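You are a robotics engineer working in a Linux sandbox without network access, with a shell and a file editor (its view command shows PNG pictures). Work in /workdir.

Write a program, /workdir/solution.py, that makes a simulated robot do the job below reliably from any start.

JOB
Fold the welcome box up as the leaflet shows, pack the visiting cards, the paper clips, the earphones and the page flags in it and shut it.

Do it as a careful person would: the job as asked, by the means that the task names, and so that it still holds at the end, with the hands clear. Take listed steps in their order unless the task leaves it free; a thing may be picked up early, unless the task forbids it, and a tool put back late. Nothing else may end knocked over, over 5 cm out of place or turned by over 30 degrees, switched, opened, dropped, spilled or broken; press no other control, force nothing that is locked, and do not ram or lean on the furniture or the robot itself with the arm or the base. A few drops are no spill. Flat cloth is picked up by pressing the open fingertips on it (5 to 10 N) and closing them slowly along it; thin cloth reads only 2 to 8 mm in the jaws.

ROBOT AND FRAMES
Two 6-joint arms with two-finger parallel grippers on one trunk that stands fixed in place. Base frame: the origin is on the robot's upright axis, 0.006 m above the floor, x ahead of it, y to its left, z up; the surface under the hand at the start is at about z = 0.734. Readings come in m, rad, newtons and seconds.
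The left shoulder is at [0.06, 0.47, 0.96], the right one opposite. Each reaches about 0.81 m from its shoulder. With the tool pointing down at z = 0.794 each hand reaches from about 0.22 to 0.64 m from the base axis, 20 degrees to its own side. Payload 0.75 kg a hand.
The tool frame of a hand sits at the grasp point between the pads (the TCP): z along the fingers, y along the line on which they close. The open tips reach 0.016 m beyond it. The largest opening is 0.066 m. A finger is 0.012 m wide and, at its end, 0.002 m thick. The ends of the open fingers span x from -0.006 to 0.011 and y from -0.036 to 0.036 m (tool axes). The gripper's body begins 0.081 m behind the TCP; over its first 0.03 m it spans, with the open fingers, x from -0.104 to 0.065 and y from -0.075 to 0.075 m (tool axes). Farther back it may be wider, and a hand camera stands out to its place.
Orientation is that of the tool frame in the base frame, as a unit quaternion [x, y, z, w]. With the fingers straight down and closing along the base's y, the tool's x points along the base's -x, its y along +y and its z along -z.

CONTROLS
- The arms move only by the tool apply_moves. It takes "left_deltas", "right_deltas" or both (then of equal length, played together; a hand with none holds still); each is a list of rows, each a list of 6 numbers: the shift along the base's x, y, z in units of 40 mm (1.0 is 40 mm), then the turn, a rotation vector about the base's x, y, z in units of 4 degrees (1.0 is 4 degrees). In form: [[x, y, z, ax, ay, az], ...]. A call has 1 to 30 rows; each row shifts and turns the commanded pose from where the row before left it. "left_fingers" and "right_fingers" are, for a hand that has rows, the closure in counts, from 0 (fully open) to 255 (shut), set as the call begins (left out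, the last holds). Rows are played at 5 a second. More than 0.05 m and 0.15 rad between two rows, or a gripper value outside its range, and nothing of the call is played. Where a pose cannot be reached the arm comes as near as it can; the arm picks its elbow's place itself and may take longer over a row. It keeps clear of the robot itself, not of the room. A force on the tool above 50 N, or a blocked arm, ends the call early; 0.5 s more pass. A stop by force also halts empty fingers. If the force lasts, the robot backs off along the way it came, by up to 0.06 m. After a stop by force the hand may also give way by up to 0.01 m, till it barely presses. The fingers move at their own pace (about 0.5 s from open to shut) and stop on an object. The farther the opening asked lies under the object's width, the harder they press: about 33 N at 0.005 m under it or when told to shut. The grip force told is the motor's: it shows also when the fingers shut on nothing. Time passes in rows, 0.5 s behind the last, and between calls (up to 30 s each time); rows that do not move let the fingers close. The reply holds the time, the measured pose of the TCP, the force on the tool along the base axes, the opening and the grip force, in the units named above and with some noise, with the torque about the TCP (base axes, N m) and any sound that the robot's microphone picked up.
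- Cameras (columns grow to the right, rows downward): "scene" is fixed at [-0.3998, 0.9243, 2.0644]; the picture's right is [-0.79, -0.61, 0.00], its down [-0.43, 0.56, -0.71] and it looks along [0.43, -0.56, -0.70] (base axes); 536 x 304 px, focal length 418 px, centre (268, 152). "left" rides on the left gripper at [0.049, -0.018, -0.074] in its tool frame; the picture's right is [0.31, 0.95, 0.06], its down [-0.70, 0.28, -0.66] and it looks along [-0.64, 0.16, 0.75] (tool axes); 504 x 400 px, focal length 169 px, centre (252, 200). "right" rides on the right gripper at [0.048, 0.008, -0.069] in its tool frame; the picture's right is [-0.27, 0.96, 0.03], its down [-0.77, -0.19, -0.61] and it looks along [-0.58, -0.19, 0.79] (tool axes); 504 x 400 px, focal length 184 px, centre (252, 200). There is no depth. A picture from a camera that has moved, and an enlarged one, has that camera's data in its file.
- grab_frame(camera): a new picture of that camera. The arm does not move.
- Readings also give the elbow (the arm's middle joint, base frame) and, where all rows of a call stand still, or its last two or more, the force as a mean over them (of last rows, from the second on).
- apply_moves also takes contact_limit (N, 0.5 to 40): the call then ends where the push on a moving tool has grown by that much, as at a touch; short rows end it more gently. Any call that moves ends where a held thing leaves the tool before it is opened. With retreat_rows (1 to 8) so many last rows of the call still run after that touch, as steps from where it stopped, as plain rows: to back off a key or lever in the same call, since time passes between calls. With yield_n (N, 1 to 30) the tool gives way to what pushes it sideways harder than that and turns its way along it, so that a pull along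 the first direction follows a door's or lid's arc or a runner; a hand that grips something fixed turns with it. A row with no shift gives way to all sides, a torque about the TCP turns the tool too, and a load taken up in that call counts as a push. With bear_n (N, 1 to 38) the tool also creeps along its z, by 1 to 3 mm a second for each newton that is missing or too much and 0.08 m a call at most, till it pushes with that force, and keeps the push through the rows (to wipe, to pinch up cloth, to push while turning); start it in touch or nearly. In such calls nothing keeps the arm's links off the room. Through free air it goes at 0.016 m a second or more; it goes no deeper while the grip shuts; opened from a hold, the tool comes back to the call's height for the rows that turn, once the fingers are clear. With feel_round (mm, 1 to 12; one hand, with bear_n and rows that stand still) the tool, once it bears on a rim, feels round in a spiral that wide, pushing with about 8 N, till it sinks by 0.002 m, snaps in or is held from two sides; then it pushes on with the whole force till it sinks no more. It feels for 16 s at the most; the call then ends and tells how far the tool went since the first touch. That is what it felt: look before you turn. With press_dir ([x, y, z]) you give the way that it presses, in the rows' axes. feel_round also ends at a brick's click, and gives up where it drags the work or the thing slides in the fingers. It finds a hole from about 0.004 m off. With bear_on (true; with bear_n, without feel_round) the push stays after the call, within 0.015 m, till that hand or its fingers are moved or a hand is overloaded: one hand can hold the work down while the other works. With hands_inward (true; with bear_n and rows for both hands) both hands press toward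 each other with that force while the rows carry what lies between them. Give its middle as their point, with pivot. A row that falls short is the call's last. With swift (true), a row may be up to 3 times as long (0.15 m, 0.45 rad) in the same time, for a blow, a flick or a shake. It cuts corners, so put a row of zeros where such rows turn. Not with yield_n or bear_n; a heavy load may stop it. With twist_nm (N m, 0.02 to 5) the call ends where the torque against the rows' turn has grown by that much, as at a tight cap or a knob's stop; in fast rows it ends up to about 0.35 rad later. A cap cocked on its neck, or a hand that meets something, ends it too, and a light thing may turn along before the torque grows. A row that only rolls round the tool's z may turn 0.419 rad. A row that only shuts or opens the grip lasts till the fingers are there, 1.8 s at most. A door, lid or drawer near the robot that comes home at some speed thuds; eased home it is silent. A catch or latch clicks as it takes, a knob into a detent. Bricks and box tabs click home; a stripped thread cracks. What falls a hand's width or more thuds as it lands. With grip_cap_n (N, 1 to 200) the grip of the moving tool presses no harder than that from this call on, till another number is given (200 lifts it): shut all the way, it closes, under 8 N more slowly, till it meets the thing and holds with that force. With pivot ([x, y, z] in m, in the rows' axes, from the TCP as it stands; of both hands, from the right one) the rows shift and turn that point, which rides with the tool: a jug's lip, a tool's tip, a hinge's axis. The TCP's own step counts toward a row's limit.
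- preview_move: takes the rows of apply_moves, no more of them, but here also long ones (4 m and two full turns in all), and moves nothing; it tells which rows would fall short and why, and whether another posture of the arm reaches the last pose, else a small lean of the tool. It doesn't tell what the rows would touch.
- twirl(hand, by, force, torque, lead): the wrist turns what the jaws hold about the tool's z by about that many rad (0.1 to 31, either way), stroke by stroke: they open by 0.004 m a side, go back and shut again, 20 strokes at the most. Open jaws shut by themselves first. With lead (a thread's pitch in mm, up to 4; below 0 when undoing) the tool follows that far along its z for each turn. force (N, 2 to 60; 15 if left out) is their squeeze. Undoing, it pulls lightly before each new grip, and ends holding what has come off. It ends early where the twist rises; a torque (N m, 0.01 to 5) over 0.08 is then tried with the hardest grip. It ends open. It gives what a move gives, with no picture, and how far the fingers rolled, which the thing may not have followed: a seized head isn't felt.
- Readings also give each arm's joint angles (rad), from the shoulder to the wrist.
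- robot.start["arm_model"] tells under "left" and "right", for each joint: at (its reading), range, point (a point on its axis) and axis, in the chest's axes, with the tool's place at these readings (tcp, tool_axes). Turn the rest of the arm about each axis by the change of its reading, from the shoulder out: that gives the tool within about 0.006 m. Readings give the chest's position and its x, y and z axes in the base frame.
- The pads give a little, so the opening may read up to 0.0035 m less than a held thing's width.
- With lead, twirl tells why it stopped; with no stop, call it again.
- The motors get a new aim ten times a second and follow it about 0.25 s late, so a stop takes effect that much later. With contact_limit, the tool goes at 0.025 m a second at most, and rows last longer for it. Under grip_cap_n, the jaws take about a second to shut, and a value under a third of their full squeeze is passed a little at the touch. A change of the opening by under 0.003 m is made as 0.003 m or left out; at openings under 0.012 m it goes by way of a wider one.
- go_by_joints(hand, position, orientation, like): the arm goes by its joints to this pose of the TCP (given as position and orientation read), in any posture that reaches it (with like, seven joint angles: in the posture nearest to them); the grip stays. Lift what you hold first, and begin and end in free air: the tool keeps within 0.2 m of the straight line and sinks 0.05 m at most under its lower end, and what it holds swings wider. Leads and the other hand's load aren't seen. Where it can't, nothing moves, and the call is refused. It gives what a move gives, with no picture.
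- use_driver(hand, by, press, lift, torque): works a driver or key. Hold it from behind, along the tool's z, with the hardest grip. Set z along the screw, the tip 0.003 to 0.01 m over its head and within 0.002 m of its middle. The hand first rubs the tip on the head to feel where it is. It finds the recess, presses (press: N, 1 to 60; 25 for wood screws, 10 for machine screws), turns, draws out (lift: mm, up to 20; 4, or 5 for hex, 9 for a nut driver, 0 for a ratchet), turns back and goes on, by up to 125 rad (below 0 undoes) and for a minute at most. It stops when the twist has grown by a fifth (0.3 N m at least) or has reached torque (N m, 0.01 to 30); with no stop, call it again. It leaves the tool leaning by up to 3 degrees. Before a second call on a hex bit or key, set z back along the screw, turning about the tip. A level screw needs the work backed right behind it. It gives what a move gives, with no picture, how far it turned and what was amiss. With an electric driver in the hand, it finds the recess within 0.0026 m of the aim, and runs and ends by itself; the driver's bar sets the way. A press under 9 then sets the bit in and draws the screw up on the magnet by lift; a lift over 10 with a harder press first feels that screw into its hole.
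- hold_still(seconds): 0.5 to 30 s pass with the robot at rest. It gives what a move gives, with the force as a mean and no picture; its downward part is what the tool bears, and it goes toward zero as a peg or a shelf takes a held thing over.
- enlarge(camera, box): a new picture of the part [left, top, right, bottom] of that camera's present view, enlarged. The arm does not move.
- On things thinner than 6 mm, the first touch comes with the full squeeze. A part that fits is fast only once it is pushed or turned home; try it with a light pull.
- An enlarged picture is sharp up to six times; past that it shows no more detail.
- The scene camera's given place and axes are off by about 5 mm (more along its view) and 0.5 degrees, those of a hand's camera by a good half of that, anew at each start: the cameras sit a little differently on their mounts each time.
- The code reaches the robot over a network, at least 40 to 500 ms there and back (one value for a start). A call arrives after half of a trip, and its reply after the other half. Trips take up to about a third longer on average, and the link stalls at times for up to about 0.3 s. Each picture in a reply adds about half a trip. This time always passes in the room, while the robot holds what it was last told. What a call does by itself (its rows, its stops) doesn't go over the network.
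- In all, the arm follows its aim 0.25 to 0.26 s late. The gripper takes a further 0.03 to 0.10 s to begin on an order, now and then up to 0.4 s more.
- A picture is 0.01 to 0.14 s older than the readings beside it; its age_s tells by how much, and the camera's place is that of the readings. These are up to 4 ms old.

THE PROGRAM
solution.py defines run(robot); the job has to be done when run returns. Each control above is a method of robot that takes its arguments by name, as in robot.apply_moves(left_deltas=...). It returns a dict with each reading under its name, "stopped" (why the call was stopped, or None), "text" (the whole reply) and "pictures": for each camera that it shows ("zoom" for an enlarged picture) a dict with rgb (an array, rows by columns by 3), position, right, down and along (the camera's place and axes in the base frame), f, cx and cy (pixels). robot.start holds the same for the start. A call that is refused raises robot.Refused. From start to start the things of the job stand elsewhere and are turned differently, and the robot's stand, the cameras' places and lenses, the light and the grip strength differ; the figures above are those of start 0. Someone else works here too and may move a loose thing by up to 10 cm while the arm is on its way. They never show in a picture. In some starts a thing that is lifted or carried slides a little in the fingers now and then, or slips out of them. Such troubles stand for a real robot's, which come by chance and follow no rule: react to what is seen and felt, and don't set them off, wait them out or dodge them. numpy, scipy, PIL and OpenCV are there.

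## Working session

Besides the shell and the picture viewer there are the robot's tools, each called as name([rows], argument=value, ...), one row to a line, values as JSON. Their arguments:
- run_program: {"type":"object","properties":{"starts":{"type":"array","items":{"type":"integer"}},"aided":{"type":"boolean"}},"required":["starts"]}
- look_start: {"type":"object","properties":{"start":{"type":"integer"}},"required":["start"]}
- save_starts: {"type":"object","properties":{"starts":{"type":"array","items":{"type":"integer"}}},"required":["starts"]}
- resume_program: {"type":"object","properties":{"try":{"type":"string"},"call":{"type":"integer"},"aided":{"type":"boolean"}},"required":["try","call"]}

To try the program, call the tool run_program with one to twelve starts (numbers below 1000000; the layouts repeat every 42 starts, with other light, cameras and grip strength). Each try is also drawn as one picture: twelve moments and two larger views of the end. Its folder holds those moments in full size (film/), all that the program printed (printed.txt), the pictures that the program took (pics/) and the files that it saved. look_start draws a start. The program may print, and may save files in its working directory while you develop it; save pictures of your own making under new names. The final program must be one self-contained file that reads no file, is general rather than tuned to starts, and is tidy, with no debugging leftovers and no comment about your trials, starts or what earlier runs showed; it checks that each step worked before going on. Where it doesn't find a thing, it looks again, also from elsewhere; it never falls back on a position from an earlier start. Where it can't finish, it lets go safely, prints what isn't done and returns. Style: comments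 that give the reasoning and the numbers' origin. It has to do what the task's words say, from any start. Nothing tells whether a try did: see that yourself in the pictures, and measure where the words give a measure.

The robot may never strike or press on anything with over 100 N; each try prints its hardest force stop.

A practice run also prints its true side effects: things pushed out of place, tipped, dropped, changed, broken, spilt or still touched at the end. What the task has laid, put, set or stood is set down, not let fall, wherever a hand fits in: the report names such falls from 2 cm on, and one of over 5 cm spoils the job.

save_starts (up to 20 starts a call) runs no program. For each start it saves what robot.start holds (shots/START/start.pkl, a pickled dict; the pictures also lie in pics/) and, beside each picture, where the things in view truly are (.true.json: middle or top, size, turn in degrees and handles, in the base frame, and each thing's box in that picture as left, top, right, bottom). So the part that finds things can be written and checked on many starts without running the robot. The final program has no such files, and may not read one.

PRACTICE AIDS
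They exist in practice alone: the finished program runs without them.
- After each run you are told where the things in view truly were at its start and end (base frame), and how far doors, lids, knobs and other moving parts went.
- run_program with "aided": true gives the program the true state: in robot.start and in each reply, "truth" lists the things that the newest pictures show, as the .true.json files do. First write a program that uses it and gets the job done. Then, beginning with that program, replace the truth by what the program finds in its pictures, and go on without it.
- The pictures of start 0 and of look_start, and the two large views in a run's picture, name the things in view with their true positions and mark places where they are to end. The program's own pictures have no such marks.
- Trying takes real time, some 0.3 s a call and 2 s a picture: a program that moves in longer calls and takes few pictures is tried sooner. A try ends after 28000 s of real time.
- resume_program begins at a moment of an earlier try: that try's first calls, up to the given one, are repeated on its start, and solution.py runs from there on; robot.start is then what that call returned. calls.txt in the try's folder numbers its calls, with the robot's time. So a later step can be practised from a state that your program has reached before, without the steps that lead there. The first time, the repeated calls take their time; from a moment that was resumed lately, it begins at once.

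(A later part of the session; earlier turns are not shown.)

```bash
cd /workdir && cat dev/harness.py; cat dev/e1.py; cat src/f_main.py
```

```text
# ---- dev harness
import pickle, sys
np.set_printoptions(precision=1, suppress=True, linewidth=200)
CAL = {16: dict(left=[-5.9, 4.0, -7.5, 23.8, -9.2, 23.7, -0.0, -6.0, -5.2, -2.9, -2.5, 0.1, -2.8, 2.0, -1.2, -0.1, 0.0, -2.8, -5.9], right=[-13.4, 1.5, -7.8, 46.3, -12.1, -42.3, 4.7, -0.4, -3.6, -0.8, -3.7, -0.1, -3.4, -4.0, -3.7, 0.0, -0.0, -4.9, -2.4], box=([0.3665, -0.0171, 0.7478], -2.35)),
 12: dict(left=[13.5, 0.9, -0.4, -47.7, 16.0, -32.5, 1.2, -2.1, 1.1, -3.9, -4.3, 0.6, 2.4, -2.4, -2.8, 0.1, -0.2, -3.3, -6.0], right=[5.3, 1.7, 1.4, -21.4, 4.4, 67.2, 1.1, 3.0, -2.5, -2.4, -2.5, 0.3, 1.4, 1.1, 0.2, 0.0, -0.3, -4.5, -4.0], box=([0.4034, -0.0115, 0.7418], -13.2))}
SHORT = {'left side': 'LS', 'right side': 'RS', 'left front ear': 'LF', 'right front ear': 'RF', 'left back ear': 'LB', 'right back ear': 'RB', 'front wall': 'FW', 'wall top': 'WT', 'inner wall': 'IW', 'back wall': 'BW', 'lid': 'LID', 'left lid wing': 'LW', 'right lid wing': 'RW', 'lid flap': 'FL'}
def _box(x0, x1, y0, y1, z0, z1, st=8):
    g = np.stack(np.meshgrid(*[np.linspace(a, b, int(abs(b - a) / st) + 2) for a, b in ((x0, x1), (y0, y1), (z0, z1))], indexing='ij'), -1)
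    m = np.ones(g.shape[:3], bool); m[1:-1, 1:-1, 1:-1] = False
    return g[m]
_BODY = np.vstack([_box(-18, 20, -75, 75, -98, -72), _box(38, 72, -30, 30, -105, -65), _box(-112, -36, -23, 23, -135, -95), _box(-36, 22, -35, 35, -200, -100)])
def _cloud(arm, o):
    P = Posture(arm.side, joint_angles(arm.side, arm.tcp, arm.axes)); T, R, pt = P.tcp, P.axes, P.joint_points; f = []
    for s in range(0, 89, 4):
        for y in (o + .1 * s, o + min(.47 * s, 17 + .3 * (s - 36), 25.5)):
            for x in np.linspace(max(-2 - .36 * s, -26), min(8 + .3 * s, 28), 4): f += [(x, y, 16 - s), (x, -y, 16 - s)]
    a = (pt[3] + (pt[2] - pt[3]) * np.linspace(0, 1, 20)[:, None])[:, None] + np.vstack([np.eye(3), -np.eye(3)]) * 30
    return T + np.array(f) @ R.T, np.vstack([T + _BODY @ R.T, a.reshape(-1, 3)])
import io
class _P(pickle.Pickler):
    def persistent_id(p, o): return 'spy' if type(o) is Spy else 'ZERO' if type(o) is View else o.__name__ if isinstance(o, type) and globals().get(o.__name__) is o else None
def freeze(o):
    b = io.BytesIO(); _P(b).dump(o); return b.getvalue()
class Spy:
    """wraps the robot: counts calls, logs, saves state"""
    def __init__(s, robot):
        s.robot = robot; s.start = robot.start; s.Refused = robot.Refused; s.n = 0; s.job = None; s.states = {}; s.th = {}; s.old = []; s.oldbox = ''
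        s.dry = type(robot).__name__ == 'Dry'; s.f = open('/dev/null' if s.dry else 'log.txt', 'w'); s.note(robot.start); s.r = robot.start; s.op = {}; s.pics = []
    def note(s, r):
        t = r.get('truth') or []
        if isinstance(t, dict): t = t['things']
        s.fresh = {x['name']: x for x in t}; s.th.update(s.fresh)
    def ang(s): return {b: s.th['welcome box ' + a]['now'] for a, b in SHORT.items() if 'welcome box ' + a in s.th}
    def frame(s):
        f = s.job.rig.frame; yaw = f.yaw
        if s.dry or 'welcome box' not in s.th: return f
        c = np.array(s.th['welcome box']['centre']) * 1000
        for n, sg, off in (('back wall', 0, (0, 81.5)), ('front wall', 180, (0, -81.6)), ('left side', 90, (-86.5, 0)), ('right side', -90, (86.5, 0))):
            if 'welcome box ' + n in s.fresh:
                t = s.fresh['welcome box ' + n]; a = t['axis']; yaw = np.degrees(np.arctan2(a[1], a[0])) - sg
                if 'welcome box' not in s.fresh: c = np.array(t['pivot']) * 1000 - turn(EZ, yaw) @ [*off, 0]
                yaw = (yaw + 90) % 180 - 90; break
        return Frame([c[0], c[1], f.origin[2]], yaw, f.hand)
    def changes(s):
        now = ['%s%.0f' % kv for kv in s.ang().items() if abs(kv[1]) > .5]; A = s.ang()
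        if A.get('IW', 0) > 55 and (s.job.rig.sounds.count('click') < 2 or 'click' in s.r.get('text', '')):
            c = np.cumsum([A['FW'], A['WT'], A['IW']]); now.append('tab%.1f,%.1f' % (-81.6 - cos(c) @ [49.3, 6.5, 49.9], 1.5 + sin(c) @ [49.3, 6.5, 49.9]))
        o = ' '.join(a for a in now if a not in s.old); s.old = now
        if 'welcome box' in s.th:
            f = s.frame(); g = s.job.rig.frame; v = ' box%.0f,%.0f,%.0f' % (*g.from_base(f.origin)[:2], (f.yaw - g.yaw) * g.hand) + (' tilt%d' % s.th['welcome box']['tilt'] if s.th['welcome box']['tilt'] else '')
            v = v.replace('-0', '0')
            if v != s.oldbox: o += v
            s.oldbox = v
        return o
    def __getattr__(s, name):
        def call(**k):
            r = getattr(s.robot, name)(**k); s.n += 1; s.note(r); s.k = k
            if name in ('grab_frame', 'enlarge'):
                s.f.write('%d %s %s %s\n' % (s.n, s.caller(), name, k['camera'])); s.pics.append(dict(n=s.n, caller=s.caller(), ang=s.ang(), th=dict(s.th), reply={**{a: b for a, b in r.items() if a not in ('truth', 'text')}, 'pictures': {c: {a: b for a, b in p.items() if a != 'rgb'} for c, p in r['pictures'].items()}}, job=None if s.dry else freeze(s.job)))
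            else: s.r = r
            return r
        return call
    def caller(s):
        f = sys._getframe(2); o = []
        while f and len(o) < 2:
            if type(f.f_locals.get('self')).__name__ not in ('Arm', 'Rig') and f.f_code.co_name not in ('_take', 'call', 'sweep', '<lambda>', 'g'): o.append(f.f_code.co_name)
            elif f.f_code.co_name in ('settle', 'touch', 'press', 'insist', 'give_way'): o.append(f.f_code.co_name)
            if f.f_code.co_name == 'run': break
            f = f.f_back
        return '.'.join(o[::-1])
    def close(s):
        s.states[s.n] = freeze(s.job); s.f.close()
        if not s.dry: pickle.dump((s.states, s.pics), open('state.pkl', 'wb'))
_take0, _set0, _follow0 = Rig.take, Arm.set_aim, Rig.follow
def _take(self, reply):
    s = self.robot
    if s.dry:
        for a in self.arms:
            P = Posture(a.side, a.q_aim); reply.update({a.name + '_position': P.tcp / 1000, a.name + '_orientation': Rotation.from_matrix(P.axes).as_quat(), a.name + '_joint angles': np.insert(a.q_aim, 2, 0), a.name + '_opening': max(s.op.get(a.name, 66), 8) / 1000})
    n = len(self.sounds); _take0(self, reply)
    if 'camera' in s.k: return
    arms = [a for a in self.arms if a.name + '_deltas' in s.k]; arms = [a for a in arms if a is not self.holder] or arms; o = ''
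    for a in arms: o += ' %s %.0f,%.0f,%.1f e%.0f,%.0f,%.0f' % (a.name[0].upper(), *a.where(), *(a.where() - a.aim().point)) + (' f%.0f,%.0f,%.0f' % tuple(a.aim().force) if a.force.any() else '') + ' F%.0f,%.0f,%.0f' % tuple(-np.array(reply[a.name + '_wrist_force']) @ self.frame.axes) + (' w%.1f' % a.opening if a.name + '_fingers' in s.k else '')
    s.f.write('%d %s%s %s %s%s\n' % (s.n, s.caller(), o.replace('-0,', '0,'), s.changes(), ' '.join(self.sounds[n:]), ' STOP ' + reply['stopped'][:70] if reply['stopped'] else ' '.join(l for l in reply['text'].splitlines() if not l.startswith(('left_', 'right_', 'chest', 'clock', 'heard', 'truth')) and 'joints allow' not in l)[:200])); s.f.flush()
def _set(self, point, axes, force):
    _set0(self, point, axes, force); s = self.rig.robot; q = self.q_aim
    if (q[2] < .35 or q[2] > 3.05 or q[4] < .25 or q[4] > 2.15 or abs(q[3]) > 3 or abs(q[5]) > 3 or q[1] > 1.18) and s.__dict__.get('w1') != s.n: s.w1 = s.n; print(s.n, 'UNREACH', s.caller(), self.name, self.aim().point.round(), q.round(2).tolist(), file=sys.stdout if s.dry else s.f)
    if s.dry:
        from scipy.spatial import cKDTree
        C = [_cloud(a, s.op.get(a.name, 66) / 2) for a in self.rig.arms]
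        if len(C) < 2: return
        d = cKDTree(np.vstack(C[0])).query(np.vstack(C[1]))[0].min(); z = min(c[1][:, 2].min() for c in C) - self.rig.frame.origin[2]
        pf = min(np.maximum(c[1][:, 0] - 185, c[1][:, 2] - 830).min() for c in C)
        if min(d, z + 5, pf) < 10 and s.__dict__.get('w2') != s.n: s.w2 = s.n; print('WARN', s.n, s.caller(), 'hands %d table %d platform %d' % (d, z, pf), *[a.aim().point.round().astype(int).tolist() for a in self.rig.arms])
def _follow(self, paths, step=30.0, openings=None, **k):
    for a, w in (openings or {}).items(): self.robot.op[a.name] = w
    _follow0(self, paths, step, openings, **k)
Rig.take, Arm.set_aim, Rig.follow = _take, _set, _follow
def _saving(f):
    def g(self, *a, **k):
        f(self, *a, **k); s = self.robot
        if not s.dry: s.states[s.n] = freeze(s.job)
    return g
Rig.play, Rig.wait = _saving(Rig.play), _saving(Rig.wait)
def say(job, tag):
    s = job.rig.robot; print(s.n, tag, 't%.0f' % s.r['clock'], ' '.join('%s%.0f' % kv for kv in s.ang().items() if abs(kv[1]) > .5))
def shot(job, size=350, at=(0, 0, 30)):
    s = job.rig.robot
    if 'sc' not in s.__dict__: s.sc = s.grab_frame(camera='scene')['pictures']['scene']
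    p = s.sc; d = job.rig.frame.to_base(at) / 1000 - p['position']; z = d @ p['along']; u, v = p['cx'] + p['f'] * (d @ p['right']) / z, p['cy'] + p['f'] * (d @ p['down']) / z; h = size / 2000 * p['f'] / z
    s.enlarge(camera='scene', box=[int(max(0, u - h * 1.76)), int(max(0, v - h)), int(min(536, u + h * 1.76)), int(min(304, v + h))])
def given(job, n):
    c = CAL[n]; job.rig.frame = Frame(np.array(c['box'][0]) * 1000, c['box'][1]); job.rig.frame = job.rig.robot.frame()
    for a in job.rig.arms:
        x = np.array(c[a.name]); a.zero = x[:6] / 1000; a.give = np.r_[0, x[15:], 0] / 1000; a.shift = x[12:15]; a.aim_here()
def run(robot):
    s = Spy(robot)
    if s.dry: Arm.touch = lambda self, direction=-EZ, reach=8: self.nudge(6 * unit(direction)) or True
    if s.dry: Job.drag = lambda self, within=0: setattr(self.rig, 'frame', self.home); Job.bear_on_wall = lambda self, n: self.back.go(tool(90, -20, 24), (-66, -76, 54))
    if s.dry:
        def take(self, name, goals):
            g = self.guesses[name][0]; cost, arm, axes, goal = self.plan(g, goals); print('WARN plan', name, arm.name, round(cost, 2), axes[:, 2].round(2), goal.origin, goal.yaw)
            arm.swing(axes, PAD_HEIGHT - 150 * axes[:, 2], PADS, g.frame, WIDE); arm.go(axes, PAD_HEIGHT, tip=PADS, frame=g.frame, opening=g.size[1]); return arm, axes, goal
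        Packer.take, Packer.survey, Packer.clear, Eyes.fit_errors = take, lambda *a: 0, lambda *a: 0, lambda *a: 0
    if s.dry and not STATE: Job.pack = lambda self: 0
    if STATE:
        class U(pickle.Unpickler):
            def persistent_load(u, n): return s if n == 'spy' else globals()[n]
        jobs = [(U(io.BytesIO(b)).load(), c) for b, c in STATE]
        job, CALL = jobs[0] if s.dry else min(jobs, key=lambda j: sum(norm(a.reading[0] - 1000 * np.array(robot.start[a.name + '_position'])) for a in j[0].rig.arms)); job.rig.robot = s
        if not hasattr(job, 'angles'): job.angles = job.eyes.angles = defaultdict(float, job.eyes.angles)
        for a in job.rig.arms: a.__dict__.setdefault('laden', False)
        job.__dict__.setdefault('foothold', job.rig.holder and job.rig.holder.where()); job.packer.__dict__.setdefault('fetched', {}); job.packer.__dict__.setdefault('pushed', set())
        if not s.dry:
            for a in job.rig.arms: a.read(robot.start)
    else: job = Job(Rig(s)); CALL = 0
    s.job = job; s.n = CALL
    if not s.dry: getattr(sys.stdout, 'reconfigure', dict)(line_buffering=True)
    try: experiment(job)
    except Exception as e:
        if s.dry: raise
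        import traceback; traceback.print_exc(file=s.f); print('CRASH', s.n, repr(e)[:150])
    finally: s.close()
def _track(job): job.rig.frame = job.rig.robot.frame()
Job.track = _track
_etrack, _emeasure = Eyes.track, Eyes.measure
def _et(self, *a, **k):
    s = self.rig.robot
    if s.dry: return True
    f = _etrack(self, *a, **k)
    g = s.frame(); h = self.rig.frame
    s.f.write('%d TRACK %s err %.0f,%.0f,%.1f at %.0f,%.0f,%.0f t%.0f\n' % (s.n, f, *(h.origin - g.origin)[:2], h.yaw - g.yaw, *h.origin[:2], h.yaw, s.r['clock'])); return f
def _em(self, views, names):
    s = self.rig.robot
    if s.dry: return
    _emeasure(self, views, names); h = self.rig.frame.hand
    s.f.write('%d MEASURE %s\n' % (s.n, ' '.join('%s=%.0f/%.0f' % (short(n, h), self.angles[n], s.ang().get(short(n, h), -99)) for n in names)))
Eyes.measure = _em
_insp = Job.inspect
def _in(self, *a, **k):
    v = _insp(self, *a, **k); s = self.rig.robot
    if not s.dry: s.states[s.n] = freeze(s.job)
    return v
Job.inspect = _in
def short(n, hand):
    if isinstance(n, str): return SHORT.get(n, 'FL')
    return SHORT[('right ' if n[1] * hand > 0 else 'left ') + n[0].replace('wing', 'lid wing')]
Eyes.track = _et
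_fp = find_pack
def find_pack(views, name, frame, span, count=4000):
    p = _fp(views, name, frame, span, count); s = views[0].arm.rig.robot
    if not s.dry and span[0] < 160 and name in s.th:
        t = s.th[name]; s.f.write('%d PACK %s %d/%d %.2f err %.0f,%.0f,%.0f size %.0f,%.0f\n' % (s.n, name[-5:], len(views), span[0], p.score, *(p.frame.origin[:2] - 1000 * np.array(t['centre'][:2])), (p.frame.yaw - t['yaw'] + 45) % 90 - 45, *(np.sort(p.size[:2]) - 1000 * np.sort(t['size'][:2]))))
    return p
def experiment(job):
    if job.home: job.look = job.make_room = lambda: 0
    job.do()


def run(robot):
    Job(Rig(robot)).do()
```

```bash
cd /workdir && sed -n 1,340p src/d_fold.py
```

```text
# ======================================================================== folding

# A panel as the hand meets it: a point under its hinge, the way from there to its free edge, and how far that is.
Leaf = namedtuple('Leaf', 'name hinge out length')
SIDE_WALLS = [('side', side) for side in (-1, 1)]
BACK_EARS = [('back ear', side) for side in (-1, 1)]
FRONT_WALLS = ['front wall', 'wall top', 'inner wall']
BACK_WALL = Leaf('back wall', 81.5 * EY, EY, 49.1)
LID_HINGE = np.array([0.0, 81.5, 50.6])       # with the back wall upright
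WALL_GRIP = np.array([0.0, -78.0, 15.0])      # the fingertips when they hold the finished front wall
ROLL_X = 38.0       # the inner wall is rolled off-centre, which leaves room for the other hand on its top
LID_WORK_Y = -105.0     # with the tray slid this far, the back hand reaches behind the lid and the front hand onto it
FLAP_HAND = tool(270, 0, -45)       # the front hand at the flap


def low_corner(axes, across=0.0):
    """The corner of a fingertip (12 mm wide) that is nearest the table."""
    return TIPS[0] + (6.0 if axes[2, 0] < 0 else -6.0), across, TIPS[2]


def outer_tip(axes, leaf):
    """The low corner of the open finger that is farther from the hinge."""
    return low_corner(axes, WIDE / 2 * np.sign(axes[:, 1] @ leaf.out))


def sweep(arm, leaf, axes, tip, stations, step=5.0):
    """Takes the tip round a hinge; a station is (angle, radius, force toward the hinge, force onward)."""
    aims = []
    for angle, radius, inward, onward in stations:
        spoke, ahead = cos(angle) * leaf.out + sin(angle) * EZ, cos(angle) * EZ - sin(angle) * leaf.out
        aims.append(Aim(leaf.hinge + radius * spoke, axes, tip, onward * ahead - inward * spoke))
    arm.follow(aims, step)
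    return ahead


def bearing(angle):
    """The direction that lies this far from upright toward the box's front."""
    return np.array([0.0, -sin(angle), cos(angle)])


class Job:
    """The steps of the job. Each goes by the angles that were last seen, so it can be begun again."""

    def __init__(self, rig):
        self.rig, self.eyes = rig, Eyes(rig)
        self.angles, self.packer = self.eyes.angles, Packer(rig, self.eyes)
        self.back = self.front = self.home = self.foothold = None

    # ---------------------------------------------------------------- what the steps share

    def end(self, arm):
        return 1 if arm is self.back else -1

    def inspect(self, arm, *creases, y=120):
        """Looks down on the box with a free hand: it creeps under every push, and its creases spring back.

        A list among the creases names two in a row, which are measured together.
        """
        chains = [names if isinstance(names, list) else [names] for names in creases]
        for higher in (0, 30, 60):
            views = []
            for x in (-45, 30):
                arm.swing(tool(180, 0, (14 + higher / 6) * self.end(arm)), (x, (y + higher) * self.end(arm), 170 + higher), opening=WIDE)
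                views.append(self.eyes.view(arm))
            seen = self.eyes.track(views, sum(chains, []))
            for names in chains:
                self.eyes.measure(views, names)
            if seen and self.rig.holder and norm((self.rig.holder.where() - self.foothold)[:2]) > 20:
                raise Trouble('the box has slid from under the holding hand')
            if seen:
                return views
        raise Trouble('the box is not to be seen')

    def hold(self, arm, y, lean, opening=WIDE, flipped=False, x=0.0, newtons=32):
        """Holds the card down at (x, y), with the hand leaning toward its own side, out of the other's way.

        Leaned by 50 degrees, or by 45 if `flipped`, it would rest on a camera instead of its fingertips.
        With a friction of 0.3 at both table and fingers, 32 N stand the other hand's hardest push.
        """
        if self.rig.holder:
            self.let_go(self.rig.holder, 0 if self.rig.holder is arm else 100)
        axes = tool(90 * self.end(arm) * (-1 if flipped else 1), 0, lean * self.end(arm))
        arm.swing(axes, (x, y, 100), low_corner(axes), opening=opening)
        arm.nudge(-91 * EZ)
        arm.settle()
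        if not arm.touch():
            raise Trouble('there is no card under the holding hand')
        arm.press(-newtons * EZ)
        self.keep_holding(arm)

    def keep_holding(self, arm):
        self.rig.holder, self.foothold = arm, arm.where()

    def let_go(self, arm, away=100):
        self.rig.holder = None
        arm.nudge(ZERO, 90 * EZ, 110 * EZ + away * self.end(arm) * EY, force=ZERO)

    def pry(self, arm, leaf, axes, least=9, push=15, lift=4, y=120):
        """Bends a flat panel up by `least` degrees or more, so that a fingertip fits under its edge.

        No tip slides under 3 mm card. But a pad pressed on the card's edge takes it along by friction,
        and a crease bent by 40 degrees keeps about 12.
        """
        tip = outer_tip(axes, leaf)
        # The tip has to land close by: it sticks on the table, and over a long slide it jumps the edge.
        for gap in until(lambda: self.angles[leaf.name] >= least, (3, 4.5, 2, 3, 6, 3), 'a panel would not come off the table'):
            spot, before = leaf.hinge + (leaf.length + gap) * leaf.out, self.rig.frame
            arm.swing(axes, spot + 80 * EZ, tip, opening=WIDE)
            arm.nudge(-74 * EZ)
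            arm.settle()
            # The blank may overhang the table, and then there is nothing to rest the tip on.
            rest = -4 * EZ if arm.touch(reach=4) else ZERO
            arm.go(axes, spot + max(arm.where()[2], -1.5) * EZ, tip=tip, force=rest)
            arm.nudge(-2 * leaf.out, force=rest - 7 * leaf.out)
            arm.give_way([leaf.out])
            if (spot - arm.where()) @ leaf.out < gap + 8:
                arm.nudge(ZERO, force=rest / 2 - push * leaf.out)
                felt = leaf._replace(hinge=arm.where() - leaf.length * leaf.out)
                # A crease resists most at about 20 degrees and then gives, so the push eases off from there.
                sweep(arm, felt, axes, tip, [(10, leaf.length, push, lift), (28, leaf.length, push, lift + 1),
                                             (40, leaf.length, 0.8 * push, lift), (40, leaf.length, 0.8 * push, lift),
                                             (35, leaf.length + 8, 0, 0)], 4)
            else:
                arm.go(axes, spot + 8 * leaf.out + 5 * EZ, tip=tip)
            arm.nudge(70 * EZ + 30 * self.end(arm) * EY)
            self.angles[leaf.name] = 20
            self.inspect(arm, leaf.name, y=y)
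            # If the box has slid, the push was too hard; otherwise the pad has slipped and needs more.
            push += -2 if norm(self.rig.frame.to_base(spot) - before.to_base(spot)) > 6 else 2

    def fold(self, arm, leaf, axes, over, y=120):
        """Folds a pried panel to `over` degrees and holds it there; the crease keeps 0.7 of what exceeds 22."""
        tip, edge, radius = outer_tip(axes, leaf), leaf.length, leaf.length - 10
        arm.swing(axes, leaf.hinge + (edge + 5) * leaf.out + 80 * EZ, tip, opening=WIDE)
        arm.nudge(-76 * EZ)
        arm.settle(1.2)
        # Only a low edge has to be wedged up with a push.
        wedge = np.interp(self.angles[leaf.name], (15, 30), (1, 0))
        sweep(arm, leaf, axes, tip, [(4, edge - 5, 3 * wedge, 0), (15, edge - 5, 5 * wedge, 3), (30, edge - 7, 4 * wedge, 4), (45, radius, 1, 4)], 4)
        ahead = sweep(arm, leaf, axes, tip, [(angle, radius, 0, 3) for angle in [*np.arange(60, over - 5, 15), over]])
        arm.insist([ahead], 6, within=3)
        self.rig.wait(15)       # the crease goes on setting for about that long
        sweep(arm, leaf, axes, tip, [(over - 20, radius + 4, 0, 0), (min(over - 20, 110), edge, 0, 0), (80, edge + 8, 0, 0)], 10)
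        arm.go(axes, leaf.hinge + 15 * leaf.out + 90 * EZ, tip=tip)
        self.angles[leaf.name] = 0.7 * (over - 18)
        self.inspect(arm, leaf.name, y=y)

    # ---------------------------------------------------------------- making ready

    def look(self):
        self.eyes.find_blank()
        self.eyes.calibrate()
        frame = self.rig.frame
        self.back, self.front = self.rig.arms[::frame.hand]
        self.home = Frame([WORK_X, 0, frame.origin[2]], 0, frame.hand)

    def make_room(self):
        """Clears the parts of the table that the blank passes over on its way to the work place."""
        swept = [np.float32([frame.to_base(panel.outline)[:, :2] for frame in (self.rig.frame, self.home)]) for panel in BLANK.values()]
        self.packer.clear([cv2.convexHull(corners.reshape(-1, 2)) for corners in swept])

    def drag(self, within=8):
        """Slides the flat blank to the work place, with the corners of the fingertips in its two slots.

        Pressing on the card is not enough: it may cling to the table more than to the fingers.
        """
        rig, arm, slots = self.rig, self.front, np.array([0.0, -75.3, 1.0])

        def there():
            return norm(rig.frame.origin - self.home.origin) < within and abs(rig.frame.yaw) < 0.3 * within

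        for _ in until(there, range(6), 'the blank could not be slid to the work place'):
            if rig.holder:
                self.let_go(rig.holder)
            self.eyes.park(self.back)
            start = rig.frame
            shift, yaw = start.from_base(self.home.origin), -start.yaw * start.hand
            way = [start.moved(*part * shift[:2], part * yaw) for part in np.linspace(0, 1, 5)]
            axes = min((tool(heading, 0, lean) for heading in (90, 270) for lean in (-36, -25, 25)), key=lambda axes: max(
                strain(arm.side, frame.to_base(slots - 16 * axes[:, 2]), frame.tool_to_base(axes)) for frame in way))
            arm.swing(axes, slots + 60 * EZ, low_corner(axes), opening=WIDE)
            arm.nudge(-53 * EZ)
            arm.settle(1.2)
            arm.touch()
            arm.press(-6 * EZ)
            arm.grip(12)      # squeezed hard from edge to edge, card may buckle
            if arm.opening > 54:        # the card between the slots is 59 mm wide
                held = arm.where()
                with suppress(Trouble):     # if the blank slips out, the look afterwards shows where it lies
                    arm.follow([Aim(frame.to_base(held + 5 * EZ), frame.tool_to_base(axes), low_corner(axes)) for frame in way], 5, frame=Frame())
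                rig.frame = min(way[::-1], key=lambda frame: norm(frame.to_base(held) - start.to_base(arm.where())))
                arm.nudge(-4 * EZ)
            arm.release()
            arm.nudge(20 * EZ, 60 * EZ)
            self.inspect(arm, y=60)

    # ---------------------------------------------------------------- leaflet 2 and 3: sides and ears

    def fold_sides(self):
        arm = self.back
        grips = [(Leaf(('side', side), np.array([86.5 * side, 55, 0]), side * EX, 49.3), tool(90, 10 * side, 23 + 13 * side)) for side in (-1, 1)]
        for least in until(lambda: min(self.angles[name] for name in SIDE_WALLS) > 64, (9, 14, 18), 'a side would not stay up'):
            self.drag(20)
            for leaf, axes in grips:
                if self.angles[leaf.name] < least:
                    # Prying pushes hard: unless it is held on the line of the push, the blank turns away.
                    self.hold(self.front, 50, 40, 0, x=-25 * leaf.out[0])
                    self.inspect(arm, y=190)
                    self.pry(arm, leaf, axes, least, y=190)
            self.hold(self.front, -52, 45, newtons=24)
            self.inspect(arm)
            for leaf, axes in grips:
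                if self.angles[leaf.name] < 74:
                    self.fold(arm, leaf, axes, 132)       # at 135 the ears meet the flat walls

    def fold_ear(self, arm, side, over):
        """Turns an ear in round its upright crease.

        Pushed at its top, the ear would lean the side wall in and jam on the table. So the flat inner face of
        one finger starts it low down, and the hand then turns so that the finger's edge takes it on.
        """
        end = self.end(arm)

        def axes(angle):
            return tool(end * (90 + side * np.clip(15 + angle / 2, 0, 45)), 10 * side * np.clip(1.5 - angle / 90, 0, 1),
                        end * (28 if side > 0 else 8 + angle / 10))

        def station(angle, radius, height, across=15):
            return Aim((side * (90 - radius * sin(angle)), end * (78 + radius * cos(angle)), height), axes(angle), (3, across * side * end, 16))

        tip = 3, WIDE / 2 * side * end, 16
        arm.swing(axes(-30), (126 * side, 122 * end, 90), tip, opening=WIDE)
        arm.go(axes(-30), (124 * side, 122 * end, 35), (116 * side, 122 * end, 14), tip=tip)
        arm.settle()
        arm.follow([station(-5, 44, 13, WIDE / 2)], 8)
        arm.follow([station(angle, 44 + angle / 22, 13 + angle / 12) for angle in [*range(20, over, 14), over]], 8, opening=30)
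        self.rig.wait(12)
        arm.follow([station(over - 30, 48, 28), station(75, 46, 35), station(70, 44, 90)], 15)

    def hold_for_ears(self, arm):
        if arm is self.front:
            self.hold(self.back, 30, 38, 0)
        elif self.angles['front wall'] < 20:
            self.hold(self.front, -52, 45, newtons=24)
        else:       # over the raised front wall the hand has to stand steeper
            self.hold(self.front, -25, 26, flipped=True)
        self.inspect(arm)

    def fold_ears(self):
        """The front wall will take its ears the rest of the way in; the back ones have to rest square by themselves."""
        for arm, kind, overs, least in ((self.back, 'back ear', (140, 146, 150), 81), (self.front, 'front ear', (125, 130, 130), 60)):
            for side in (-1, 1):
                for over in until(lambda: self.angles[kind, side] > least, overs, 'an ear would not stay in'):
                    if self.rig.holder in (None, arm):
                        self.hold_for_ears(arm)
                    self.fold_ear(arm, side, over)
                    self.angles[kind, side] = 0.7 * (over - 14)
                    self.inspect(arm, ('side', side), (kind, side))

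    # ---------------------------------------------------------------- leaflet 4 and 5: the double front wall

    def push_wall_upright(self, y, push):
        """From under the inner wall, spreads the fingers till the lower one holds the front wall's outside at `y`.

        Pushed at the far end alone, the weak crease at the wall's top would bend instead of the one at its foot.
        """
        arm = self.front
        # The fingers open at once, so they do it in steps: else the upper one would jump the inner wall's edge.
        for point, lean, opening in (((-142, 60), 40, 16), ((-130, 67), 50, 33), ((-115, 72), 60, 50), ((-95, 76), 66, 50)):
            arm.go(tool(180, 0, -lean), (ROLL_X, *point), tip=(3, opening / 2, 16), force=2 * EY, step=5, opening=opening)
        arm.go(tool(180, 0, -66), (ROLL_X, y, 39), tip=(3, -25, 16), force=push * EY, step=4)
        arm.insist([EY], 13, within=2.5)

    def raise_front_wall(self):
        arm, axes = self.front, tool(180, 0, -30)
        for least in until(lambda: self.angles['front wall'] > 33, (9, 14, 18), 'the front wall would not come up'):
            if self.rig.holder is not self.back:
                self.hold(self.back, 30, 38, 0)
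                self.inspect(arm)
            self.pry(arm, Leaf('wall top', -112 * EY, -EY, 72.3), tool(180, 0, -12), least, push=10, lift=2)
            arm.swing(axes, (ROLL_X, -205, 50), opening=0)
            arm.go(axes, (ROLL_X, -195, 3))
            arm.settle(1.5)
            sweep(arm, Leaf('front wall', np.array([ROLL_X, -81.6, 0.0]), -EY, 102.7), axes, TIPS, [(2, 98, 2, 0), (15, 96, 3, 2), (30, 91, 2, 2)])
            self.push_wall_upright(-81, 6)
            self.rig.wait(12)
            arm.nudge(-50 * EY, -90 * EY + 40 * EZ, force=ZERO, step=10)
            self.angles.update({'front wall': 52, 'wall top': 23, 'inner wall': 5})
            self.let_go(self.back, 40)
            self.inspect(arm, 'front wall')

    def pin_ears(self):
        """Lays one finger on each back ear; drawn together, the ears hold both sides upright and the box down."""
        arm, axes, flank = self.back, tool(90, 0, 58), (22.4, 0, -29)
        arm.swing(axes, (0, 80, 110), flank, opening=WIDE)
        arm.nudge(-44 * EZ)
        arm.settle()
        arm.go(axes, (0, 80, 49), tip=flank, force=(0, -1, -8), step=3)
        # Until the ears stand on the base, a hard push wedges them apart and they swing out.
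        for opening in (60, 54, 49, 44, 38):
            arm.go(axes, (0, 75 + opening / 15, arm.where()[2] - 2), tip=flank, force=(0, -1, -12), step=3, opening=opening)
        # The ears turn on their creases, so only the table's friction keeps the box from sliding.
        arm.press((0, -1, -27))
        if not 32 < arm.where()[2] < 43:        # 38 with the sides upright
            raise Trouble('the fingers have missed the back ears')
        self.keep_holding(arm)

    def roll_inner_wall(self):
        """One finger holds the front wall up from outside while the other turns the inner wall over the ears."""
        arm, wall = self.front, 86
        ridge = np.array([ROLL_X, -81.6, CARD / 2]) + 49.3 * bearing(90 - wall)
        arm.go(tool(180, 0, -40), (ROLL_X, -185, 55))
        self.push_wall_upright(ridge[1] - 1, 3)
        # The bends of the two top creases, and a lean that keeps the outer finger below the wall's top.
        for top, inner, lean in ((42, 13, 53), (60, 15, 38), (77, 15, 26), (90, 20, 20), (92, 38, 14), (92, 53, 8), (92, 64, 5)):
            ahead = bearing(-wall - top - inner)
            point = ridge + 6.5 * bearing(90 - wall - top) + 35 * bearing(90 - wall - top - inner) - 2 * ahead
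            opening = (point[1] - ridge[1] + 2.5) / cos(lean)
            arm.go(tool(180, 0, -lean), point, tip=(3, opening / 2, 16), force=3 * ahead + 2 * EY, step=4, opening=opening)
            if not arm.insist([EY, EZ], 11, within=3) and norm(arm.lag()) > 16:
                raise Trouble('the inner wall has jammed')

    def pinch_walls(self):
        arm = self.front

        def tilt(angle, y, **options):
            arm.go(tool(180, 0, -angle), *[(ROLL_X, y, np.clip(arm.where()[2], 5, 12))] * 5, force=-3 * EZ, **options)

        for _ in range(6):
            for down in range(10, 28, 3):
                arm.go(tool(180, 0, -4), (ROLL_X, -73, np.clip(arm.where()[2] - 2, 8, 22)), force=-down * EZ, step=3, opening=23)
                if arm.where()[2] < 10:
                    break
            tilt(-3, -74)
            tilt(-3, -76, opening=0)
            for angle in (2, 6, 9, 2):
                tilt(angle, -78)
                if 6 < arm.opening < 9.5 and arm.where()[2] < 14:
```

```bash
cd /workdir && sed -n 341,672p src/d_fold.py
```

```text
                    arm.go(tool(180), arm.where(), force=-8 * EZ)
                    self.rig.frame = self.rig.frame.moved(0, arm.where()[1] + 78.4)
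                    return
        raise Trouble('the tabs did not get over their slots')

    def tabs_are_in(self):
        return self.rig.sounds.count('click') >= 2

    def bear_on_wall(self, newtons):
        """The back hand presses on the inner wall's top with the middle of its fingertips' 12 mm edge, square to that edge."""
        arm, axes, ridge = self.back, tool(90, -20, 24), np.array([-66.0, -76.0, 54.0])

        def seated():
            return norm((arm.where() - ridge)[1:]) < 5

        for _ in range(5):
            if not seated():
                arm.nudge(ZERO, max(75 - arm.where()[2], 0) * EZ, force=ZERO)
                arm.go(axes, ridge + 30 * EZ, ridge + 12 * EZ, step=8)
                arm.settle(1.2)
                arm.go(axes, ridge - 6 * EZ, step=3)       # so far out, the tip trails its aim by that much
            arm.press(-newtons * bearing(-18))
            if seated():
                return
        raise Trouble('the fingertips keep sliding off the front wall')

    def press_tabs(self):
        """The pinch takes the tabs half a mm past their slots; as it opens, they spring back and are pressed in."""
        self.let_go(self.back, 0)
        self.back.go(tool(90, -20, 24), (-66, 30, 100), (-66, -30, 90), step=15, opening=0)
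        # Too light a push lets the tabs pass over their slots, and too hard a one holds them fast on the base.
        for newtons in (18, 24, 14, 28, 22, 32):
            self.bear_on_wall(newtons)
            if not self.tabs_are_in():
                self.front.nudge(*[ZERO] * 5, opening=0, grip_cap_n=15)
            self.front.nudge(*[ZERO] * 5, force=ZERO, opening=15, grip_cap_n=200)
            if self.tabs_are_in():
                break
        self.bear_on_wall(36)
        self.rig.wait(10)
        self.let_go(self.back, 150)

    def lock_front_wall(self):
        self.front.swing(tool(180, 0, -14), (0, -200, 170))
        self.inspect(self.back, *BACK_EARS)
        self.fold_ears()
        if self.rig.holder:
            self.let_go(self.front, 150)
        self.pin_ears()
        resting = {name: self.angles[name] for name in SIDE_WALLS}
        self.angles.update(dict.fromkeys(SIDE_WALLS, 90))
        self.inspect(self.front)
        self.angles.update(resting)
        self.front.swing(tool(180, 0, -40), (ROLL_X, -195, 110), opening=0)
        self.angles.update(dict.fromkeys(FRONT_WALLS, 45))       # as they would rest if let go
        self.rig.sounds.clear()
        try:
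            self.roll_inner_wall()
            self.pinch_walls()
            self.angles.update(dict.fromkeys(FRONT_WALLS + SIDE_WALLS + [('front ear', -1), ('front ear', 1)], 90))
            self.press_tabs()
        finally:
            self.release_wall(WIDE)     # a wall that springs out would wedge itself between narrower fingers
        if not self.tabs_are_in():
            raise Trouble('the tabs have not clicked into their slots')
        self.eyes.park(self.back)
        self.inspect(self.front, y=60)

    # ---------------------------------------------------------------- leaflet 6 and 7: back wall, wings and flap

    def grip_wall(self, y):
        """The front hand takes the tray by its double wall and slides it to `y` from the work place."""
        arm, axes = self.front, tool(180, -8)
        arm.swing(axes, WALL_GRIP + 95 * EZ, opening=36)
        arm.nudge(-50 * EZ)
        arm.settle()
        arm.go(axes, WALL_GRIP, step=10)
        arm.nudge(*[ZERO] * 4, opening=3)
        if not 6 < arm.opening < 12:      # the wall is 9.5 mm thick
            raise Trouble('the hand missed the front wall')
        self.rig.frame = self.home.moved(0, y)
        arm.go(axes, WALL_GRIP, step=10)

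    def release_wall(self, opening=36):
        self.rig.holder = None
        self.front.nudge(ZERO, ZERO, force=ZERO, opening=opening)
        self.front.nudge(100 * EZ)

    def tuck_ears(self):
        """Bends the back ears fully in: the back wall jams under any that stands out."""
        arm = self.back
        self.grip_wall(LID_WORK_Y)
        self.inspect(arm, *BACK_EARS)
        for side in (1, -1):
            def station(angle, height=28):
                return side * (88 - 46 * sin(angle)), 78 + 46 * cos(angle), height

            axes, self.angles['back ear', side] = tool(90, 0, 24 + 4 * side), self.angles['back ear', side] - 4
            for over in until(lambda: self.angles['back ear', side] > 82, (140, 146, 150), 'an ear would not stay in'):
                arm.swing(axes, station(35, 110), opening=0)
                arm.go(axes, station(35))
                arm.settle()
                arm.go(axes, *map(station, (55, 75, 90, 105, 120, 130, over)), step=6)
                self.rig.wait(12)
                arm.go(axes, *map(station, (110, 80, 55)), station(55, 110), step=12)
                self.angles['back ear', side] = 90
                self.inspect(arm, ('back ear', side))

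    def lift_lid(self):
        """The front hand rocks the gripped tray forward, so that the other gets its fingers under the lid."""
        arm, axes, edge = self.back, tool(180, 0, 70), -83.0 * EY

        def rocked(tilt):
            return Aim(edge + turn(EX, tilt) @ (WALL_GRIP - edge), turn(EX, tilt) @ tool(180, -8))

        arm.swing(axes, (0, 350, 150), opening=0)
        arm.go(axes, (0, 345, 95))
        self.front.follow([rocked(tilt) for tilt in (10, 20, 28)], 5)
        arm.go(axes, (0, 330, 62), (0, 258, 62), step=12)
        self.front.follow([rocked(tilt) for tilt in (20, 10, 0)], 5)
        self.release_wall()

    def get_behind_lid(self):
        """From under the lid's end, lifts the lid so steeply that the hand's rail passes behind it."""
        upper = 2, 30, 16
        self.back.go(tool(180, 0, 70), (0, 205, 100), step=8)
        self.back.go(tool(180, 0, 70), (0, 175, 100), step=8)
        self.back.go(tool(180, 0, 70), (0, 160, 120), (0, 135, 85), tip=upper, step=6, opening=60)
        self.back.go(tool(180, 0, 60), (0, 130, 70), tip=upper, step=6)

    def raise_back_wall(self, gripped=False):
        arm, axes, wall, tip = self.back, tool(180, 0, 41), BACK_WALL, (2, 1, 16)
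        for push in until(lambda: self.angles['back wall'] > 25, (13, 17, 21), 'the back wall would not come up'):
            if not gripped:
                self.grip_wall(LID_WORK_Y)
            gripped = False
            self.lift_lid()
            self.hold(self.front, -18, 26, flipped=True)
            self.get_behind_lid()
            arm.follow([Aim((0, 138, 28), tool(180, 0, 46), tip), Aim((0, 138, 6), axes, tip)], 6, opening=0)
            arm.settle()
            arm.go(axes, (0, 138, 2), tip=tip)
            # Of the two creases in a row, the one that gives first takes the whole bend. If that was the
            # lid's, the wall still lies flat and has to be pried up by its edge.
            if arm.touch(-wall.out, reach=4):
                arm.press(-push * wall.out)
                arm.give_way([wall.out])
                felt = wall._replace(hinge=arm.where() - wall.length * wall.out)
                sweep(arm, felt, axes, tip, [(angle, wall.length, push * (1 - angle / 150), 5) for angle in (10, 25, 40, 55, 70)], 4)
            sweep(arm, wall, axes, tip, [(60, 42, 0, 1), (83, 38, 0, 4)], 4)
            self.rig.wait(8)
            sweep(arm, wall, tool(180, 0, 55), tip, [(70, 52, 0, 0), (35, 65, 0, 0), (25, 260, 0, 0)], 15)
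            self.let_go(self.front, 0)
            self.angles.update({'back wall': 45, 'lid': 10})
            self.inspect(self.front, ['back wall', 'lid'], y=30)

    def fold_back_wall(self):
        self.tuck_ears()
        self.raise_back_wall(gripped=True)

    def lay_lid(self):
        """Lays the creased back wall and the lid down again: only on the table can the lid's panels be creased."""
        arm, axes = self.back, tool(90, 0, 8)
        self.hold(self.front, -18, 26, flipped=True)
        arm.swing(axes, (-112, 290, 210), opening=0)
        arm.go(axes, (-112, 100, 210), (-105, 100, 160), (-100, 150, 155), (-95, 190, 130), (-60, 220, 100), (0, 165, 65), (0, 112, 45), step=15)
        sweep(arm, BACK_WALL, axes, TIPS, [(angle, 43, 0, -4) for angle in (45, 30, 15, 5)], 4)
        arm.press(-10 * EZ)
        self.rig.wait(10)
        arm.go(axes, (0, 135, 20), (0, 250, 120), step=15)
        self.angles.update({'back wall': 0, 'lid': 0})
        self.inspect(arm, y=350)

    def fold_lid_panels(self):
        arm = self.back
        if self.angles['back wall'] + self.angles['lid'] > 10:
            self.lay_lid()
        # Wings that rest square pass inside the side walls; the flap has to rest at about 70 degrees,
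        # because it is its spring against the front wall that keeps the lid shut.
        panels = [(Leaf(('wing', side), np.array([82.0 * side, 248, 0]), side * EX, 41.3), tool(270, 10 * side, 18 + 6 * side), 151, 80)
                  for side in (1, -1)] + [(Leaf('flap', 283.5 * EY, EY, 42), tool(180, 0, 14), 118, 58)]

        def unfolded():
            return [(leaf, axes, over, least) for leaf, axes, over, least in panels if self.angles[leaf.name] < least]

        for more in until(lambda: not unfolded(), (0, 5, 9, 9), 'a panel of the lid would not stay up'):
            for wing, axes, *_ in panels[:2]:
                if self.angles[wing.name] < 9 + more:
                    self.hold(self.front, 200, 38, 0, flipped=True, x=-25 * wing.out[0])
                    self.inspect(arm, y=350)
                    self.pry(arm, wing._replace(hinge=wing.hinge - 45 * EY), axes, 9 + more, y=350)      # in line with that hold
            self.hold(self.front, 156, 30, flipped=True)
            self.inspect(arm, y=310)
            for leaf, axes, over, least in unfolded():
                self.pry(arm, leaf, axes, 9 + more, y=310)
                self.fold(arm, leaf, axes, over + more * (self.angles[leaf.name] > least - 15), y=310)
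        self.let_go(self.front, 0)

    def stand_lid_up(self):
        self.raise_back_wall()
        self.eyes.park(self.back)
        self.grip_wall(0)
        self.release_wall()
        self.inspect(self.front, ['back wall', 'lid'], y=60)

    # ---------------------------------------------------------------- packing

    def pack(self):
        packer = self.packer
        packer.slots = packer.slots or packer.arrange()
        for _ in until(lambda: packer.take_stock(self.inspect(self.front, y=30)), range(12), 'not all four packs lie in the box'):
            if packer.empty[0].end < 0:
                for slot in packer.slots[:2]:
                    if slot not in packer.pushed:
                        packer.push_back(self.front, slot)
            packer.put_in(packer.empty[0])

    # ---------------------------------------------------------------- leaflet 8: shutting

    def tip_lid(self, *angles):
        """The lower finger holds the back wall upright while the upper one tips the lid forward."""
        lower = np.array([0, 83.0, 38.0])
        for angle in angles:
            span = LID_HINGE + turn(EX, angle) @ [0, CARD / 2, 48] - lower
            axes = tool(180, 0, np.degrees(np.arctan2(span[2], -span[1])))
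            self.back.go(axes, lower, tip=(2, norm(span) / 2, 16), force=(0, -7, -3), step=4, opening=norm(span))

    def brace(self):
        """Sets the front hand against the front wall, so that the other cannot push the box away."""
        arm = self.front
        arm.swing(FLAP_HAND, (0, -135, 100), FOREMOST, opening=WIDE)
        arm.go(FLAP_HAND, (0, -125, 40), (0, -95, 30), tip=FOREMOST)
        arm.settle()
        arm.go(FLAP_HAND, (0, -83.5, 30), tip=FOREMOST, step=3)
        self.keep_holding(arm)

    def sight_lid(self, flap):
        """The front hand backs off and looks at the lid from the front; gives its angle from upright."""
        self.front.go(FLAP_HAND, (0, -125, self.front.where()[2]), (0, -135, 100), tip=FOREMOST, step=8)
        view, trials = self.eyes.view(self.front), np.arange(50.0, 92.0)
        # The lid is seen against the dark arm behind it, so what is dark has to count against the silhouette.
        card = view.card() - 0.4
        rims = (folded({**self.angles, 'back wall': 89, 'lid': angle + 1, 'flap': flap}, RIM_MARKS) for angle in trials)
        return trials[np.argmax([(card * silhouette(view, self.rig.frame.to_base(rim))).sum() for rim in rims])]

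    def tuck_flap(self, angle):
        """With the lid tipped to `angle`, pushes the flap in and leads it down behind the front wall."""
        back, front = self.back, self.front
        self.tip_lid(30, 42, 54, angle)
        self.rig.holder = None
        back.press((0, -1, -3))
        front.nudge(-15 * EY, force=ZERO, step=2)
        lid = self.sight_lid(self.angles['flap'])
        if lid > 72:        # any lower, the flap's edge does not clear the wall
            return False
        # Pushed straight toward the lid's hinge, the flap bends and the lid stays where it is.
        line = unit(153 * bearing(lid) + 22 * bearing(lid + self.angles['flap']))
        front.go(FLAP_HAND, LID_HINGE + 185 * line, tip=FOREMOST)
        front.settle()
        front.go(FLAP_HAND, LID_HINGE + 147 * line, tip=FOREMOST, step=4)
        held = back.aim()
        self.rig.follow({front: [Aim(point, FLAP_HAND, FOREMOST, np.array([0, 2, -2])) for point in ((0, -65, 77), (0, -68, 64))],
                         back: [held._replace(axes=turn(EX, part * (81 - lid)) @ held.axes) for part in (0.5, 1)]}, 3, {back: 54})
        front.nudge(-25 * EY, force=ZERO, step=8)
        # From 75 degrees on, the flap's edge is below the wall's top; 3 more allow for the error of the sighting.
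        return self.sight_lid(94) >= 78

    def shut(self):
        back, front = self.back, self.front

        def is_shut():
            return self.angles['back wall'] > 80 and self.angles['back wall'] + self.angles['lid'] > 173

        for _ in until(is_shut, range(3), 'the lid would not stay shut'):
            self.brace()
            back.swing(tool(180, 0, 70), (0, 320, 150), opening=0)
            back.go(tool(180, 0, 70), (0, 310, 75), (0, 250, 70), step=12)
            self.get_behind_lid()
            back.go(tool(180, 0, 60), (0, 125, 38), tip=(2, 30, 16), step=6)
            back.settle()
            for angle in (60, 56, 62, 52):
                if self.tuck_flap(angle):
                    front.go(FLAP_HAND, (0, -85, 115), (0, -53, 110), tip=FOREMOST, step=15)
                    front.go(FLAP_HAND, (0, -53, 58), tip=FOREMOST, step=3)
                    front.insist([EZ], 10)
                    self.rig.wait(20)
                    break
                self.brace()
            self.rig.holder = None
            back.nudge(ZERO, 20 * EY + 20 * EZ, 230 * EY + 70 * EZ, force=ZERO, step=8)
            self.let_go(front)
            self.eyes.park(back)
            self.rig.wait(20)       # the flap holds the lid by friction alone, so give it time to creep
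            self.angles.update({'back wall': 88, 'lid': 90})
            self.inspect(front, ['back wall', 'lid'], y=60)

    # ---------------------------------------------------------------- the whole job

    def stand_clear(self):
        """Both hands ease off, open, rise and go aside."""
        self.rig.holder = None
        for arm in sorted(self.rig.arms, key=lambda arm: -arm.where()[2]):
            try:
                arm.aim_here()
                arm.release(arm.opening + 12)
                arm.nudge(max(130 - arm.where()[2], 0) * EZ, step=10)
                self.eyes.park(arm)
            except Trouble as trouble:
                print('While standing clear:', trouble)

    def attempt(self, step):
        for again in range(3):
            try:
                if again and self.front:
                    self.inspect(self.front, y=60)
                step()
                return True
            except Trouble as trouble:
                print('Trouble:', trouble)
                self.stand_clear()
        return False

    def do(self):
        steps = [('find the blank', self.look), ('make room for it', self.make_room), ('slide it to the work place', self.drag),
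                 ('fold the sides up', self.fold_sides), ('fold the ears in', self.fold_ears),
                 ('fold the front wall up', self.raise_front_wall), ('lock its tabs', self.lock_front_wall), ('fold the back wall up', self.fold_back_wall),
                 ("fold the lid's wings and flap", self.fold_lid_panels), ('stand the lid up', self.stand_lid_up),
                 ('pack the four things', self.pack), ('shut the lid', self.shut)]
        while steps and self.attempt(steps[0][1]):
            steps.pop(0)
        self.stand_clear()
        print('Not done: ' + '; '.join(name for name, _ in steps) if steps else 'The box is folded, packed and shut.')
```

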